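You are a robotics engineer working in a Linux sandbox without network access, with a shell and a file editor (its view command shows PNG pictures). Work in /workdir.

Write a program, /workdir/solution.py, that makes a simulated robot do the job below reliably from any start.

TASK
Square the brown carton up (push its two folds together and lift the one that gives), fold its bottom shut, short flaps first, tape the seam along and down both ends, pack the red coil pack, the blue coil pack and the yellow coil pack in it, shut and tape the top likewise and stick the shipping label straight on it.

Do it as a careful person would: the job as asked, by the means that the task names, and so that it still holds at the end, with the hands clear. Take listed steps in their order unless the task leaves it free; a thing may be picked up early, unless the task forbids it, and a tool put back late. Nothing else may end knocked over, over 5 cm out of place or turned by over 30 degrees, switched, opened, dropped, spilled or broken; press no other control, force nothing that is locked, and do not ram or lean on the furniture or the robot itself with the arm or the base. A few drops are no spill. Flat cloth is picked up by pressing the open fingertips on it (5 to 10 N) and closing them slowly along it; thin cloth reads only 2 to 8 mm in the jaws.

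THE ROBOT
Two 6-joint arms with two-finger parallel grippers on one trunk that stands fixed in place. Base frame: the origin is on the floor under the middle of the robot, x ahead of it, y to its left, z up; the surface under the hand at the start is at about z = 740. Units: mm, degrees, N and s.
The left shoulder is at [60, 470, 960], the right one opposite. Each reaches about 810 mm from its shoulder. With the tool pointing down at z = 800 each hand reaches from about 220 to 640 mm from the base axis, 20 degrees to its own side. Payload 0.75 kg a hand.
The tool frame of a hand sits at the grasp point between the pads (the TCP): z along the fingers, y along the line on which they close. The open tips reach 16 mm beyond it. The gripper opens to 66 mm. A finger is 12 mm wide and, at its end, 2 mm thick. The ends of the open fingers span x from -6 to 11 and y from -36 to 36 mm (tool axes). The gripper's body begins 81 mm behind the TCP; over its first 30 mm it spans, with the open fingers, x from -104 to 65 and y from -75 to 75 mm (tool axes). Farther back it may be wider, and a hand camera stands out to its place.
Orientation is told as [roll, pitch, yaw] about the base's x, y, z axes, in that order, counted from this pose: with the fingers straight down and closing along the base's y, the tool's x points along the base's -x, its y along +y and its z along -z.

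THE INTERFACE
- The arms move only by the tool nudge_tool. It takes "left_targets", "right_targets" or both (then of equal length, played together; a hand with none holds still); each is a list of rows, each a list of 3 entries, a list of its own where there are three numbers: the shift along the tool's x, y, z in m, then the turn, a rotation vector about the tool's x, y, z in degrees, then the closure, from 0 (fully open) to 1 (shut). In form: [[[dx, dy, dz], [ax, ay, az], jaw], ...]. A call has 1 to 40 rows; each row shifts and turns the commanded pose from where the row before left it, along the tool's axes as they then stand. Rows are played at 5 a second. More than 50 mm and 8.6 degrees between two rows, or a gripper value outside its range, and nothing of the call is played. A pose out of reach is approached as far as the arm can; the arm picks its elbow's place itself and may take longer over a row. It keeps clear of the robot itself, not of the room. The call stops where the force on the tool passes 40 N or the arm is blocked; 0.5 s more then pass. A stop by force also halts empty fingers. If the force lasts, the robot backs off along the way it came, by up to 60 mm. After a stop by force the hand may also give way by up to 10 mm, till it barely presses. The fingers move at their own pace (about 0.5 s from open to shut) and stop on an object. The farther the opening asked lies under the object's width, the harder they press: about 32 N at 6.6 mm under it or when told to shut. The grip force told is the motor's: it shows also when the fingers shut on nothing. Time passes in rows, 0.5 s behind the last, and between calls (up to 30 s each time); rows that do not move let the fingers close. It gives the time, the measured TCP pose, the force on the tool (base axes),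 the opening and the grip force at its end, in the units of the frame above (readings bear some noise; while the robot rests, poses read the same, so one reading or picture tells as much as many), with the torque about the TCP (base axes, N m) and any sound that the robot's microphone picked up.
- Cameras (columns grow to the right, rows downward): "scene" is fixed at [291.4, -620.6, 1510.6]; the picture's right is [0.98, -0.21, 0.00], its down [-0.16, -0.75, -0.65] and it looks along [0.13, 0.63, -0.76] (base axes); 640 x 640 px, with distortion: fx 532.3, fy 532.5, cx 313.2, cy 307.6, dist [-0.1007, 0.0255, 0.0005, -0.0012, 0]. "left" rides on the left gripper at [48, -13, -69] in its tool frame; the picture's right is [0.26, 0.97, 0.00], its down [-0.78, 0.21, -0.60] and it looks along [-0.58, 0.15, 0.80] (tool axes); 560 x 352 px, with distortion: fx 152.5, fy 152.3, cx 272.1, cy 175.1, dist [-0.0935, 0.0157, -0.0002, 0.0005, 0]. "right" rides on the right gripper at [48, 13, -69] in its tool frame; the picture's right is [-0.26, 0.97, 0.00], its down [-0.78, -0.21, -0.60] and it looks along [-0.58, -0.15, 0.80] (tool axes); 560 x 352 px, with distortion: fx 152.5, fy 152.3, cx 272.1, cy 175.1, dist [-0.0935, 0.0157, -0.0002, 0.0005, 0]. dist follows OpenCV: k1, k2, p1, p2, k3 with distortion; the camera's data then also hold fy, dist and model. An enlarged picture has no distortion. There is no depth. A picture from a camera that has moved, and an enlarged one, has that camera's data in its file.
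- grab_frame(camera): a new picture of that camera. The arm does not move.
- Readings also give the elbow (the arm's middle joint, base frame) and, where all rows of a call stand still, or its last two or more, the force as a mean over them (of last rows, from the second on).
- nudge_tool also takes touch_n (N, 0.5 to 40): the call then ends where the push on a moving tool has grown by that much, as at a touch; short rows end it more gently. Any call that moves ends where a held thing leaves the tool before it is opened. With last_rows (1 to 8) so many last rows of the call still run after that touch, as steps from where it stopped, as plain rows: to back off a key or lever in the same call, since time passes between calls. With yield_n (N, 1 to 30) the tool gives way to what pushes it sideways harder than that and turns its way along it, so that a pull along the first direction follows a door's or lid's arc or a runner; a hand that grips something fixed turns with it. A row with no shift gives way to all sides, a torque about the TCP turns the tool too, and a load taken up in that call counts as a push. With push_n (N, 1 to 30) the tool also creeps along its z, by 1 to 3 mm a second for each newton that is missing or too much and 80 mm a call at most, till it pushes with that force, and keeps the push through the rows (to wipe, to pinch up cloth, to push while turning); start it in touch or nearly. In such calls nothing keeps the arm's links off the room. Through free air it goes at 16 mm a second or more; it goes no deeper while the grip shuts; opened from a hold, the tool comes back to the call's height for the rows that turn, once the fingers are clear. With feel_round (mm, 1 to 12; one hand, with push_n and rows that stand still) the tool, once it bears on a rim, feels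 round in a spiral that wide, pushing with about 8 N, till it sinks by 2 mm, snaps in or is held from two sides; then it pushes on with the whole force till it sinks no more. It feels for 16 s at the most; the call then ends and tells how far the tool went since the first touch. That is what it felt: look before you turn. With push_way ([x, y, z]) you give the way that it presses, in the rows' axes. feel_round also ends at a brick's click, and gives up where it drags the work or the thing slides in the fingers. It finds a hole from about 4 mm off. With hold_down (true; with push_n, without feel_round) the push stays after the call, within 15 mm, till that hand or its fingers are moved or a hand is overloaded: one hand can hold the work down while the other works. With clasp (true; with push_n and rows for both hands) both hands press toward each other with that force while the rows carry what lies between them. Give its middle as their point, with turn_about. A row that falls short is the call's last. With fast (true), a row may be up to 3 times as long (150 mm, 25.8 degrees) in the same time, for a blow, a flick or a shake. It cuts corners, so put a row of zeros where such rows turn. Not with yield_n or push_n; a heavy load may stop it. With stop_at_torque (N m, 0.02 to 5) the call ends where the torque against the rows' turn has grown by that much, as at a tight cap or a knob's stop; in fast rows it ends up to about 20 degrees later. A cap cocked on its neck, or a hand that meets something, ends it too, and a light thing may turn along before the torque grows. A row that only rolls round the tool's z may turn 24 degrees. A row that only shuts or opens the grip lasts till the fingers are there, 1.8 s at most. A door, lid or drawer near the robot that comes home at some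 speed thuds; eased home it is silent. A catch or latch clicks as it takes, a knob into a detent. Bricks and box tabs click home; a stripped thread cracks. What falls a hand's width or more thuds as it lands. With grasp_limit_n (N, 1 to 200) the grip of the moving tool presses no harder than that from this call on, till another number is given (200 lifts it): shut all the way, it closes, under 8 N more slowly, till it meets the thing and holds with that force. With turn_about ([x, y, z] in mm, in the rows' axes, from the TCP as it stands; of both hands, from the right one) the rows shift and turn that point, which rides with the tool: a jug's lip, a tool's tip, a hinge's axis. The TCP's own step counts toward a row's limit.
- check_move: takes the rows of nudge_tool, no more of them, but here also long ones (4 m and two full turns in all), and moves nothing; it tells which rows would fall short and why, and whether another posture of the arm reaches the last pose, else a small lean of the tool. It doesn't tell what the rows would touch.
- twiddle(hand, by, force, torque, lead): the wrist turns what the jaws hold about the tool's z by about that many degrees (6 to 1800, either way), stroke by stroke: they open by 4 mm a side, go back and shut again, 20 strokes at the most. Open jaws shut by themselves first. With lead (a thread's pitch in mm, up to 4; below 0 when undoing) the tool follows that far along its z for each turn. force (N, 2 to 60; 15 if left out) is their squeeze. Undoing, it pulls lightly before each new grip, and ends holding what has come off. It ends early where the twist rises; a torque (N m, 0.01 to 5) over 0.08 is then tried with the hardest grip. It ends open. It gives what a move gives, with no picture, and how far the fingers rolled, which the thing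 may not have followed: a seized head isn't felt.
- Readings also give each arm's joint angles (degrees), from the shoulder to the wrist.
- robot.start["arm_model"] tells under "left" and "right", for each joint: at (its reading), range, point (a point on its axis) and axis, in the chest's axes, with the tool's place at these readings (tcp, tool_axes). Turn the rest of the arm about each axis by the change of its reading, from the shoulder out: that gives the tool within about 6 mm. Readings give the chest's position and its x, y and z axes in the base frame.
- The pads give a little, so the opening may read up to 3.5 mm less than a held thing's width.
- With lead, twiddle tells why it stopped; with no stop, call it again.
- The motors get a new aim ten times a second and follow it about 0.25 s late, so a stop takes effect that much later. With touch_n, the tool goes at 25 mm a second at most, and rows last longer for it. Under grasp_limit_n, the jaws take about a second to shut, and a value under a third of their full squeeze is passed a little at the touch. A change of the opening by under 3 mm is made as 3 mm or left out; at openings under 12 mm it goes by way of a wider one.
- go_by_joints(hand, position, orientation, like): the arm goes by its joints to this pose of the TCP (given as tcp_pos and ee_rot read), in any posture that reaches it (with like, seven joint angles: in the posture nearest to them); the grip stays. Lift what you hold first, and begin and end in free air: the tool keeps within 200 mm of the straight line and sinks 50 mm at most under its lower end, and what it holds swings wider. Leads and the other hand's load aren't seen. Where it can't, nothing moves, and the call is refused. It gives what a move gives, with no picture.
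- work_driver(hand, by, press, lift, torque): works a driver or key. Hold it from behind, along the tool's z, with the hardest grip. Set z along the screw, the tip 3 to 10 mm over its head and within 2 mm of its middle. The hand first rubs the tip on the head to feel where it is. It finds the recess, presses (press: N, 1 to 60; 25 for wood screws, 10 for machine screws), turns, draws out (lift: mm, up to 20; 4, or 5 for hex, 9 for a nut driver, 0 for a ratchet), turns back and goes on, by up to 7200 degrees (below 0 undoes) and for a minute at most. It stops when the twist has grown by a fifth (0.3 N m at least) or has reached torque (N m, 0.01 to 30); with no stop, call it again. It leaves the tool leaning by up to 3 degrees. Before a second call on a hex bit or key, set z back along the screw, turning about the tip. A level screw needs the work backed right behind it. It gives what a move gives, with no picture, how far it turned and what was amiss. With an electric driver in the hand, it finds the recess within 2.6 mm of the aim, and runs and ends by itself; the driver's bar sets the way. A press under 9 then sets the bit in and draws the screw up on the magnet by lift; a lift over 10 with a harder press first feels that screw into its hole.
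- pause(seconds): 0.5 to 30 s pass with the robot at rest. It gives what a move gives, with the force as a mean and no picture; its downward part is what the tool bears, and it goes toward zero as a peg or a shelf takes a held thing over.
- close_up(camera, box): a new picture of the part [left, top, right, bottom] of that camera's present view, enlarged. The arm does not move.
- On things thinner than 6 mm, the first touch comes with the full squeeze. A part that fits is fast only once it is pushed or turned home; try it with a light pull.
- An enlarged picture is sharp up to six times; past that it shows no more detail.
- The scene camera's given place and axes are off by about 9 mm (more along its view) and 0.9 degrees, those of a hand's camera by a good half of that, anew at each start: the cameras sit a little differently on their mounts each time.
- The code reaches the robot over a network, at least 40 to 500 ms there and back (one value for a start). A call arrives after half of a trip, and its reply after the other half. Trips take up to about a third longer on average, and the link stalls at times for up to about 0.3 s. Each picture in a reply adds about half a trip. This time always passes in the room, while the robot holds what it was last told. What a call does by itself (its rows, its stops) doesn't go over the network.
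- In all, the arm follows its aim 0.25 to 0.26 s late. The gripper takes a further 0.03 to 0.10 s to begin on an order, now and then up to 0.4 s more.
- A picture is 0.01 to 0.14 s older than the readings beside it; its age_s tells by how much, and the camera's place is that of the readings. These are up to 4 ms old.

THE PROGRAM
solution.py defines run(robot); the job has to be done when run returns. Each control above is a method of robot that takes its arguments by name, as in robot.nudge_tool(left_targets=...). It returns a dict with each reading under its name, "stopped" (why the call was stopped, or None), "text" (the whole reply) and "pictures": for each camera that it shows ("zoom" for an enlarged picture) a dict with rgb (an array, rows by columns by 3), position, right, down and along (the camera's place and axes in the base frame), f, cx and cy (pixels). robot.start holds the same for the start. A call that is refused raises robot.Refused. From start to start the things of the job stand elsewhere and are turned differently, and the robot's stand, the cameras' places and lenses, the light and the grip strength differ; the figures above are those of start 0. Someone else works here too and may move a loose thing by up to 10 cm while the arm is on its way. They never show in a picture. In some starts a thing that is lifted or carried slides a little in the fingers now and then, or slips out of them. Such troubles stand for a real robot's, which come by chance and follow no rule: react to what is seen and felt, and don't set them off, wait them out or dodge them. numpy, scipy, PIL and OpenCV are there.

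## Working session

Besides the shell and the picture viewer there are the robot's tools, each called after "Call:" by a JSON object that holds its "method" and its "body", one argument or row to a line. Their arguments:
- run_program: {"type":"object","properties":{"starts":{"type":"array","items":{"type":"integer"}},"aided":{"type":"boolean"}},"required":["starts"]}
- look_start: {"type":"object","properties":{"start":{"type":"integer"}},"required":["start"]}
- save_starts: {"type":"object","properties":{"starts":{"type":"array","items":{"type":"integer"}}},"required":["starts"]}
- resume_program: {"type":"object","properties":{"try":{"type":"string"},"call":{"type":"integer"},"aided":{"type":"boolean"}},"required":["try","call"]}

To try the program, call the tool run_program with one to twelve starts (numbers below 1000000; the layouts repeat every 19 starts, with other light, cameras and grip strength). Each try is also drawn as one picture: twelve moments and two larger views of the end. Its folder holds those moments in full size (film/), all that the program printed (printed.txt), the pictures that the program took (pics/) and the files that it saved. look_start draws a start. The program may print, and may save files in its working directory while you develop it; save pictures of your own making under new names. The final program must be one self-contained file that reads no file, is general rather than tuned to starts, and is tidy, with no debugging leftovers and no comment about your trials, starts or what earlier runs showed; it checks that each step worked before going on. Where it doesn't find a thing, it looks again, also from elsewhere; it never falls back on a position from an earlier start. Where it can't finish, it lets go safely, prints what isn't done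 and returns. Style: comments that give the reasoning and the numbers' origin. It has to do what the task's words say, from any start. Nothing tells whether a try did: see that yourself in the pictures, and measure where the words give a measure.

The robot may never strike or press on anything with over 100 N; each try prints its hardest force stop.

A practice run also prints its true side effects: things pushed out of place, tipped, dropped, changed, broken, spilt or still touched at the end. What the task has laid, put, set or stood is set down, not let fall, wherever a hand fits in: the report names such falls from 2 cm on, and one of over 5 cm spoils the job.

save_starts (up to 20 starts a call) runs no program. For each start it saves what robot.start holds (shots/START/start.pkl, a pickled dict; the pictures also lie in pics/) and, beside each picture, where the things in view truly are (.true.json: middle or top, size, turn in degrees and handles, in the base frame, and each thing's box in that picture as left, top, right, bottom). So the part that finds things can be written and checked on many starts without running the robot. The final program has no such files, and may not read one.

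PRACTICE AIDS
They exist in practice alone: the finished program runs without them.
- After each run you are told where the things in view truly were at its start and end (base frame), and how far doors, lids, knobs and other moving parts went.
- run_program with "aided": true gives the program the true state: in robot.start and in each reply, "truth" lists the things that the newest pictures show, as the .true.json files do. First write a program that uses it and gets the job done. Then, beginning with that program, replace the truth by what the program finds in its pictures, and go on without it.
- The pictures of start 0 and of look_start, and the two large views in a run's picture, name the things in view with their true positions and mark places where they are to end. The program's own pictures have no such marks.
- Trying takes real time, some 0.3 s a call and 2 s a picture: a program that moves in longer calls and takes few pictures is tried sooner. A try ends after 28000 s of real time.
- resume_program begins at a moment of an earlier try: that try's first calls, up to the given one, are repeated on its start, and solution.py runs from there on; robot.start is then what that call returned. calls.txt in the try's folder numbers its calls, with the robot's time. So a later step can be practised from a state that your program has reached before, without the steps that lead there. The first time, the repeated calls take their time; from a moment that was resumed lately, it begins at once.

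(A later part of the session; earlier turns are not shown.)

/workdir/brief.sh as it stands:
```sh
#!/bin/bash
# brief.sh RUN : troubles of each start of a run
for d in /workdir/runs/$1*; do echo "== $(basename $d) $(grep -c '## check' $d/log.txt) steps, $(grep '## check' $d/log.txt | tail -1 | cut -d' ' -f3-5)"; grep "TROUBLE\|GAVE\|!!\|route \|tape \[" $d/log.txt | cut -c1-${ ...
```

Call:
{"method": "run_program", "body": {
  "starts": [0,1,3,7],
  "aided": true
}}

```text
start 0: the program ran to its end; ended at 387 s after 154 calls; force stops 1, the hardest at 47 N; side effects: none; picture: runs/085_start0/film.png
truly, at the start (base frame, mm): brown carton middle [365.0, -100.0, 742.0], turned -88.0 degrees; red coil pack middle [360.0, 329.0, 766.0], turned -102.0 degrees; brown carton inside top [320.0, -102.0, 819.0], turned -88.0 degrees; blue coil pack middle [339.0, 244.0, 766.0], turned -105.0 degrees; yellow coil pack middle [318.0, 158.0, 766.0], turned -102.0 degrees; shipping label middle [567.0, -227.0, 815.0], turned -78.0 degrees; grey pack tray middle [339.0, 244.0, 747.0], turned -104.0 degrees; brown carton left wall middle [363.0, -65.0, 749.0], turned to 2.0 degrees (shut 90.0, open 0.0); brown carton left bottom flap middle [279.0, -68.0, 749.0], turned to 0.0 degrees (shut 90.0, open 0.0); brown carton front bottom flap middle [276.0, -103.0, 742.0], turned to 0.0 degrees (shut 90.0, open 0.0); brown carton left top flap middle [448.0, -61.0, 749.0], turned to 0.0 degrees (shut 90.0, open 0.0); brown carton back wall middle [370.0, -249.0, 751.0], turned to 178.0 degrees (shut 90.0, open 0.0); brown carton front top flap middle [454.0, -96.0, 742.0], turned to 0.0 degrees (shut 90.0, open 0.0); brown carton back bottom flap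 middle [282.0, -253.0, 751.0], turned to 0.0 degrees (shut 90.0, open 0.0); brown carton back top flap middle [459.0, -246.0, 751.0], turned to 0.0 degrees (shut 90.0, open 0.0); brown carton right wall middle [372.0, -285.0, 744.0], turned to 2.0 degrees (shut 90.0, open 0.0)
truly, at the end (base frame, mm): red coil pack middle [360.0, 329.0, 766.0], turned -102.0 degrees; brown carton inside top [306.0, -87.0, 818.0], turned -89.0 degrees; blue coil pack middle [339.0, 244.0, 766.0], turned -105.0 degrees; yellow coil pack middle [318.0, 158.0, 766.0], turned -102.0 degrees; shipping label middle [567.0, -227.0, 815.0], turned -78.0 degrees; brown carton right wall middle [353.0, -272.0, 744.0], turned to 2.0 degrees (shut 90.0, open 0.0); brown carton right top flap middle [438.0, -270.0, 744.0], turned to 0.0 degrees (shut 90.0, open 0.0); brown carton back wall middle [353.0, -236.0, 751.0], turned to 178.0 degrees (shut 90.0, open 0.0); brown carton back top flap middle [442.0, -235.0, 751.0], turned to 0.0 degrees (shut 90.0, open 0.0); blue work shirt middle [576.0, 338.0, 784.0], its own corners (two of the hem, then the upper outer ends) [[483.0, 330.0, 743.0], [586.0, 355.0, 742.0], [495.0, 214.0, 752.0], [508.0, 397.0, 741.0]], the middle of its top edge [684.0, 306.0, 745.0], 12% lying open; grey pack tray middle [339.0, 244.0, 747.0], turned -104.0 degrees; brown carton right bottom flap middle [268.0, -272.0, 744.0], turned to 0.0 degrees (shut 90.0, open 0.0); brown carton back bottom flap middle [264.0, -237.0, 751.0], turned to 0.0 degrees (shut 90.0, open 0.0); label feeder middle [592.0, -222.0, 777.0], turned -78.0 degrees; brown carton front top flap middle [440.0, -85.0, 742.0], turned to 0.1 degrees (shut 90.0, open 0.0); grey work shirt middle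 [588.0, -571.0, 786.0], its own corners (two of the hem, then the upper outer ends) [[683.0, -613.0, 742.0], [654.0, -595.0, 741.0], [685.0, -532.0, 770.0], [683.0, -544.0, 744.0]], the middle of its top edge [530.0, -549.0, 820.0], 12% lying open
truly, parts that move: brown carton left wall turns from 90 (shut) to 0 (open) degrees: 2 at the start, 2 to 2 on the way, 2 at the end; brown carton left bottom flap turns from 90 (shut) to 0 (open) degrees: 0 at the start, 0 to 0 on the way, 0 at the end; brown carton front bottom flap turns from 90 (shut) to 0 (open) degrees: 0 at the start, 0 to 0.2 on the way, 0.2 at the end; brown carton left top flap turns from 90 (shut) to 0 (open) degrees: 0 at the start, 0 to 0 on the way, 0 at the end; brown carton back wall turns from 90 (shut) to 0 (open) degrees: 178 at the start, 178 to 178 on the way, 178 at the end; brown carton front top flap turns from 90 (shut) to 0 (open) degrees: 0 at the start, 0 to 0.1 on the way, 0.1 at the end; brown carton back bottom flap turns from 90 (shut) to 0 (open) degrees: 0 at the start, 0 to 0 on the way, 0 at the end; brown carton back top flap turns from 90 (shut) to 0 (open) degrees: 0 at the start, 0 to 0 on the way, 0 at the end
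square the carton up: stopped in row 5 (right hand): the force on the tool passed its limit at 47 N (the readings are from after the stop); the commanded pose is now the measured one
square the carton up: the fingers are not on the folds
square the carton up: the fingers are not on the folds
square the carton up: the fingers are not on the folds

start 1: the program ran to its end; ended at 599 s after 275 calls; force stops 1, the hardest at 46 N; side effects: none; picture: runs/085_start1/film.png
truly, at the start (base frame, mm): brown carton middle [397.0, -78.0, 742.0], turned -102.0 degrees; red coil pack middle [388.0, 315.0, 766.0], turned -95.0 degrees; brown carton inside top [354.0, -69.0, 818.0], turned -102.0 degrees; blue coil pack middle [378.0, 228.0, 766.0], turned -98.0 degrees; yellow coil pack middle [367.0, 141.0, 766.0], turned -95.0 degrees; shipping label middle [640.0, -225.0, 815.0], turned -85.0 degrees; brown carton left bottom flap middle [322.0, -26.0, 748.0], turned to 0.0 degrees (shut 90.0, open 0.0); brown carton front bottom flap middle [310.0, -60.0, 742.0], turned to 0.0 degrees (shut 90.0, open 0.0); brown carton left wall middle [405.0, -44.0, 748.0], turned to 2.0 degrees (shut 90.0, open 0.0); brown carton back bottom flap middle [279.0, -206.0, 751.0], turned to 0.0 degrees (shut 90.0, open 0.0); brown carton back wall middle [365.0, -225.0, 751.0], turned to 178.0 degrees (shut 90.0, open 0.0); brown carton left top flap middle [488.0, -62.0, 748.0], turned to 0.0 degrees (shut 90.0, open 0.0); brown carton front top flap middle [484.0, -97.0, 742.0], turned to 0.0 degrees (shut 90.0, open 0.0); brown carton back top flap middle [452.0, -244.0, 751.0], turned to 0.0 degrees (shut 90.0, open 0.0); grey pack tray middle [378.0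, 228.0, 747.0], turned -97.0 degrees; label feeder middle [666.0, -223.0, 777.0], turned -85.0 degrees
truly, at the end (base frame, mm): brown carton middle [412.0, -114.0, 742.0], turned -98.0 degrees; red coil pack middle [388.0, 315.0, 766.0], turned -95.0 degrees; brown carton inside top [368.0, -108.0, 818.0], turned -98.0 degrees; blue coil pack middle [378.0, 228.0, 766.0], turned -98.0 degrees; yellow coil pack middle [367.0, 141.0, 766.0], turned -95.0 degrees; shipping label middle [640.0, -225.0, 815.0], turned -85.0 degrees; brown carton back wall middle [391.0, -263.0, 751.0], turned to 178.0 degrees (shut 90.0, open 0.0); brown carton back top flap middle [478.0, -275.0, 751.0], turned to 0.0 degrees (shut 90.0, open 0.0); brown carton back bottom flap middle [303.0, -250.0, 751.0], turned to 0.0 degrees (shut 90.0, open 0.0); grey pack tray middle [378.0, 228.0, 747.0], turned -97.0 degrees; blue work shirt middle [626.0, 338.0, 784.0], its own corners (two of the hem, then the upper outer ends) [[533.0, 330.0, 743.0], [636.0, 355.0, 742.0], [545.0, 214.0, 752.0], [558.0, 397.0, 741.0]], the middle of its top edge [734.0, 306.0, 745.0], 12% lying open; red tape gun middle [359.0, -568.0, 769.0], turned -49.0 degrees; brown carton front top flap middle [500.0, -127.0, 742.0], turned to 0.2 degrees (shut 90.0, open 0.0); brown carton front bottom flap middle [324.0, -101.0, 742.0], turned to 0.1 degrees (shut 90.0, open 0.0); brown carton left wall middle [417.0, -79.0, 748.0], turned to 2.0 degrees (shut 90.0, open 0.0); brown carton left top flap middle [501.0, -92.0, 748.0], turned to 0.0 degrees (shut 90.0, open 0.0)
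truly, parts that move: brown carton left bottom flap turns from 90 (shut) to 0 (open) degrees: 0 at the start, 0 to 0 on the way, 0 at the end; brown carton front bottom flap turns from 90 (shut) to 0 (open) degrees: 0 at the start, 0 to 0.1 on the way, 0.1 at the end; brown carton left wall turns from 90 (shut) to 0 (open) degrees: 2 at the start, 2 to 2 on the way, 2 at the end; brown carton back bottom flap turns from 90 (shut) to 0 (open) degrees: 0 at the start, 0 to 0 on the way, 0 at the end; brown carton back wall turns from 90 (shut) to 0 (open) degrees: 178 at the start, 178 to 178 on the way, 178 at the end; brown carton left top flap turns from 90 (shut) to 0 (open) degrees: 0 at the start, 0 to 0 on the way, 0 at the end; brown carton front top flap turns from 90 (shut) to 0 (open) degrees: 0 at the start, 0 to 0.2 on the way, 0.2 at the end; brown carton back top flap turns from 90 (shut) to 0 (open) degrees: 0 at the start, 0 to 0 on the way, 0 at the end
square the carton up: stopped in row 5 (right hand): the force on the tool passed its limit at 46 N (the readings are from after the stop); the commanded pose is now the measured one
square the carton up: the fingers are not on the folds
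square the carton up: the fingers are not on the folds
square the carton up: the fingers are not on the folds

start 3: the program ran to its end; ended at 1735 s after 790 calls; force stops 0; side effects: none; picture: runs/085_start3/film.png
truly, at the start (base frame, mm): red coil pack middle [395.0, 283.0, 766.0], turned -102.0 degrees; brown carton inside top [404.0, -73.0, 818.0], turned -113.0 degrees; blue coil pack middle [375.0, 197.0, 766.0], turned -104.0 degrees; yellow coil pack middle [354.0, 112.0, 766.0], turned -101.0 degrees; shipping label middle [590.0, -368.0, 815.0], turned -100.0 degrees; grey pack tray middle [375.0, 197.0, 747.0], turned -103.0 degrees; brown carton back bottom flap middle [305.0, -194.0, 751.0], turned to 0.0 degrees (shut 90.0, open 0.0); brown carton right bottom flap middle [295.0, -228.0, 744.0], turned to -0.0 degrees (shut 90.0, open 0.0); brown carton back wall middle [387.0, -229.0, 751.0], turned to 178.0 degrees (shut 90.0, open 0.0); brown carton left bottom flap middle [381.0, -25.0, 748.0], turned to 0.0 degrees (shut 90.0, open 0.0); brown carton right wall middle [374.0, -261.0, 744.0], turned to 2.0 degrees (shut 90.0, open 0.0); brown carton front bottom flap middle [363.0, -56.0, 742.0], turned to 0.0 degrees (shut 90.0, open 0.0); brown carton back top flap middle [469.0, -263.0, 751.0], turned to 0.0 degrees (shut 90.0, open 0.0); brown carton left wall middle [459.0, -58.0, 748.0], turned to 2.0 degrees (shut 90.0, open 0.0); brown carton right top flap middle [452.0, -294.0, 744.0], turned to -0.0 degrees (shut 90.0, open 0.0); brown carton front top flap middle [527.0, -125.0, 742.0], turned to 0.0 degrees (shut 90.0, open 0.0)
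truly, at the end (base frame, mm): brown carton middle [443.0, -117.0, 792.0], turned -36.0 degrees; shipping label middle [590.0, -368.0, 815.0], turned -100.0 degrees; brown carton back top flap middle [376.0, -211.0, 843.0], turned to 90.2 degrees (shut 90.0, open 0.0); brown carton right top flap middle [458.0, -223.0, 839.0], turned to 90.0 degrees (shut 90.0, open 0.0); brown carton front top flap middle [420.0, -148.0, 843.0], turned to 90.3 degrees (shut 90.0, open 0.0); brown carton back wall middle [353.0, -242.0, 792.0], turned to 90.4 degrees (shut 90.0, open 0.0); brown carton right wall middle [489.0, -246.0, 792.0], turned to 89.6 degrees (shut 90.0, open 0.0); brown carton left top flap middle [338.0, -137.0, 839.0], turned to 90.0 degrees (shut 90.0, open 0.0); grey pack tray middle [375.0, 197.0, 747.0], turned -103.0 degrees; brown carton left wall middle [307.0, -114.0, 792.0], turned to 89.6 degrees (shut 90.0, open 0.0); label feeder middle [616.0, -372.0, 777.0], turned -100.0 degrees; blue work shirt middle [626.0, 288.0, 784.0], its own corners (two of the hem, then the upper outer ends) [[533.0, 280.0, 743.0], [636.0, 305.0, 742.0], [545.0, 164.0, 752.0], [558.0, 347.0, 741.0]], the middle of its top edge [734.0, 256.0, 745.0], 12% lying open; red tape gun middle [355.0, -580.0, 769.0], turned -56.0 degrees
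truly, parts that move: brown carton back bottom flap turns from 90 (shut) to 0 (open) degrees: 0 at the start, -0.5 to 90.3 on the way, 90 at the end; brown carton right bottom flap turns from 90 (shut) to 0 (open) degrees: -0 at the start, -0 to 125.8 on the way, 89.7 at the end; brown carton back wall turns from 90 (shut) to 0 (open) degrees: 178 at the start, 45 to 178 on the way, 90.4 at the end; brown carton left bottom flap turns from 90 (shut) to 0 (open) degrees: 0 at the start, 0 to 126.7 on the way, 89.7 at the end; brown carton right wall turns from 90 (shut) to 0 (open) degrees: 2 at the start, 2 to 135 on the way, 89.6 at the end; brown carton front bottom flap turns from 90 (shut) to 0 (open) degrees: 0 at the start, -1.3 to 90.3 on the way, 90 at the end; brown carton back top flap turns from 90 (shut) to 0 (open) degrees: 0 at the start, -0.8 to 90.4 on the way, 90.2 at the end; brown carton left wall turns from 90 (shut) to 0 (open) degrees: 2 at the start, 2 to 135 on the way, 89.6 at the end
tape the top: the tape does not cover the seam and both ends
tape the top: the tape does not take
tape the top: the gun is not in the hand
tape the top: stopped in row 6 (right hand): the held thing left the tool; the commanded pose is now the measured one

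start 7: the program ran to its end; ended at 1339 s after 611 calls; force stops 0; side effects: none; picture: runs/085_start7/film.png
truly, at the start (base frame, mm): red coil pack middle [399.0, 278.0, 766.0], turned -89.0 degrees; brown carton inside top [374.0, -125.0, 818.0], turned -90.0 degrees; blue coil pack middle [399.0, 190.0, 766.0], turned -91.0 degrees; yellow coil pack middle [399.0, 102.0, 766.0], turned -88.0 degrees; shipping label middle [633.0, -335.0, 815.0], turned -90.0 degrees; brown carton left bottom flap middle [334.0, -90.0, 748.0], turned to 0.0 degrees (shut 90.0, open 0.0); brown carton front bottom flap middle [330.0, -125.0, 742.0], turned to 0.0 degrees (shut 90.0, open 0.0); grey pack tray middle [399.0, 190.0, 747.0], turned -90.0 degrees; brown carton left wall middle [419.0, -90.0, 748.0], turned to 2.0 degrees (shut 90.0, open 0.0); brown carton back bottom flap middle [330.0, -275.0, 751.0], turned to 0.0 degrees (shut 90.0, open 0.0); brown carton back wall middle [419.0, -275.0, 751.0], turned to 178.0 degrees (shut 90.0, open 0.0); brown carton right bottom flap middle [334.0, -310.0, 744.0], turned to -0.0 degrees (shut 90.0, open 0.0); brown carton left top flap middle [504.0, -90.0, 748.0], turned to 0.0 degrees (shut 90.0, open 0.0); brown carton right wall middle [419.0, -310.0, 744.0], turned to 2.0 degrees (shut 90.0, open 0.0); brown carton front top flap middle [508.0, -125.0, 742.0], turned to 0.0 degrees (shut 90.0, open 0.0); brown carton back top flap middle [508.0, -275.0, 751.0], turned to 0.0 degrees (shut 90.0, open 0.0)
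truly, at the end (base frame, mm): brown carton middle [458.0, -105.0, 792.0], turned -36.0 degrees; red coil pack middle [417.0, -163.0, 765.0], turned -36.0 degrees; blue coil pack middle [473.0, -201.0, 769.0], turned -37.0 degrees; yellow coil pack middle [364.0, -115.0, 769.0], turned -35.0 degrees; shipping label middle [633.0, -335.0, 815.0], turned -90.0 degrees; brown carton back top flap middle [383.0, -208.0, 871.0], turned to 43.6 degrees (shut 90.0, open 0.0); brown carton right top flap middle [472.0, -211.0, 841.0], turned to 86.5 degrees (shut 90.0, open 0.0); brown carton front top flap middle [442.0, -127.0, 870.0], turned to 45.2 degrees (shut 90.0, open 0.0); brown carton back wall middle [368.0, -230.0, 792.0], turned to 90.2 degrees (shut 90.0, open 0.0); brown carton right wall middle [503.0, -234.0, 792.0], turned to 89.8 degrees (shut 90.0, open 0.0); brown carton left top flap middle [354.0, -124.0, 841.0], turned to 86.6 degrees (shut 90.0, open 0.0); grey pack tray middle [399.0, 190.0, 747.0], turned -90.0 degrees; blue work shirt middle [626.0, 288.0, 784.0], its own corners (two of the hem, then the upper outer ends) [[533.0, 280.0, 743.0], [636.0, 305.0, 742.0], [545.0, 164.0, 752.0], [558.0, 347.0, 741.0]], the middle of its top edge [734.0, 256.0, 745.0], 12% lying open; brown carton left wall middle [323.0, -102.0, 792.0], turned to 89.8 degrees (shut 90.0, open 0.0); label feeder middle [659.0, -335.0, 777.0], turned -90.0 degrees; red tape gun middle [372.0, -635.0, 769.0], turned -51.0 degrees
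truly, parts that move: brown carton left bottom flap turns from 90 (shut) to 0 (open) degrees: 0 at the start, 0 to 126.7 on the way, 89.7 at the end; brown carton front bottom flap turns from 90 (shut) to 0 (open) degrees: 0 at the start, -1.4 to 90.4 on the way, 90 at the end; brown carton left wall turns from 90 (shut) to 0 (open) degrees: 2 at the start, 2 to 135 on the way, 89.8 at the end; brown carton back bottom flap turns from 90 (shut) to 0 (open) degrees: 0 at the start, 0 to 90.3 on the way, 90 at the end; brown carton back wall turns from 90 (shut) to 0 (open) degrees: 178 at the start, 45 to 178 on the way, 90.2 at the end; brown carton right bottom flap turns from 90 (shut) to 0 (open) degrees: -0 at the start, -0 to 126.2 on the way, 89.7 at the end; brown carton left top flap turns from 90 (shut) to 0 (open) degrees: 0 at the start, 0 to 126.9 on the way, 86.6 at the end; brown carton right wall turns from 90 (shut) to 0 (open) degrees: 2 at the start, 2 to 135 on the way, 89.8 at the end
tape the top: the gun is not in the hand
tape the top: the gun is not in the hand
tape the top: the gun is not in the hand
tape the top: the gun is not in the hand
```

```bash
cd /workdir; ./brief.sh 085
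```

```text
== 085_start0 2 steps, s2 call 51
[72] !! ['stopped in row 5 (right hand): the force on the tool passed its limit at 47 N (the readings are from after the stop); the commanded pose is now the measured one']
[72] TROUBLE square the carton up: stopped in row 5 (right hand): the force on the tool passed its limit at 47 N (the readings are from after the stop); the commanded pose is now the measured one ['square1726', 'move1006', 'play988', 'call955']
[94] TROUBLE square the carton up: the fingers are not on the folds ['square1732']
[116] TROUBLE square the carton up: the fingers are not on the folds ['square1732']
[138] TROUBLE square the carton up: the fingers are not on the folds ['square1732']
GAVE UP square the carton up
== 085_start1 2 steps, s2 call 50
[117] !! ['stopped in row 5 (right hand): the force on the tool passed its limit at 46 N (the readings are from after the stop); the commanded pose is now the measured one']
[117] TROUBLE square the carton up: stopped in row 5 (right hand): the force on the tool passed its limit at 46 N (the readings are from after the stop); the commanded pose is now the measured one ['square1726', 'move1006', 'play988', 'call955']
[173] TROUBLE square the carton up: the fingers are not on the folds ['square1732']
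[209] TROUBLE square the carton up: the fingers are not on the folds ['square1732']
[259] TROUBLE square the carton up: the fingers are not on the folds ['square1732']
GAVE UP square the carton up
== 085_start3 14 steps, s14 call 539
[285] tape [73. -3.] [ 3.  0. -6.] -128,-46F3:r -128,-28F4:r -130,-8:r -96,16:r![-10  -1   1] -50,16:r![11 -2  2] 25,16:rrrrr 85,16:rrr 102,16:r 128,-6F-15:r 128,-46F-17:r 128,-46F-15:s![12 -3 -8] 165,-36:![-18  -1   8]
[620] tape [71. -0.] [ 4. -2. -6.] -146,-46:![  5  -4 -13] -128,-46F5:r -101,16:r -96,16:r -50,16:r 25,16:rrrrr 85,16:rrr 128,-6F-12:sr![ 4  1 10] 128,-46F-14:r 128,-46F-12:srsr 165,-36:![-18  -4   4]
[638] TROUBLE tape the top: the tape does not cover the seam and both ends ['seal1974']
[681] TROUBLE tape the top: the tape does not take ['seal1971', 'tape1951', 'climb1511']
[742] TROUBLE tape the top: the gun is not in the hand ['seal1971', 'tape1944', 'weigh_gun1904']
[780] !! ['stopped in row 6 (right hand): the held thing left the tool; the commanded pose is now the measured one']
[780] TROUBLE tape the top: stopped in row 6 (right hand): the held thing left the tool; the commanded pose is now the measured one ['seal1970', 'take_gun1915', 'go1009', 'move1006', 'play988', 'call955']
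GAVE UP tape the top
== 085_start7 14 steps, s14 call 533
[266] tape [51. -2.] [ 1.  3. -7.] -146,-46:![  3  -2 -12] -128,-46F3:r -128,-28F4:r -128,-8F4:r -101,16:r -96,16:r -50,16:r 25,16:rrrr![10  2  1] 85,16:rrrr 102,16:r 134,-6:![-9  0  5] 128,-6F-12:r![9 3 7] 128,-46F-14:r 128,-46F-12:s 165,-36:![-22  -5  11]
[566] TROUBLE tape the top: the gun is not in the hand ['seal1970', 'take_gun1920', 'weigh_gun1904']
GAVE UP tape the top
```

```bash
cd /workdir && ls && wc parts/*.py
```

```text
__pycache__
brief.sh
build.sh
dry.py
dryall.sh
film.sh
job.py
last.sh
parts
pics
runs
shots
solution.py
src
start0
tmp
tools.py
   142    596   4350 parts/10_geometry.py
   128    919   6100 parts/20_arm.py
   137    849   5613 parts/30_shapes.py
   291   2021  16175 parts/40_seeing.py
   124    856   6885 parts/50_room.py
   289   1657  14645 parts/60_motion.py
   346   2464  17527 parts/70_poses.py
    81    509   3777 parts/75_roller.py
   640   3584  33806 parts/80_job.py
  2178  13455 108878 total
```

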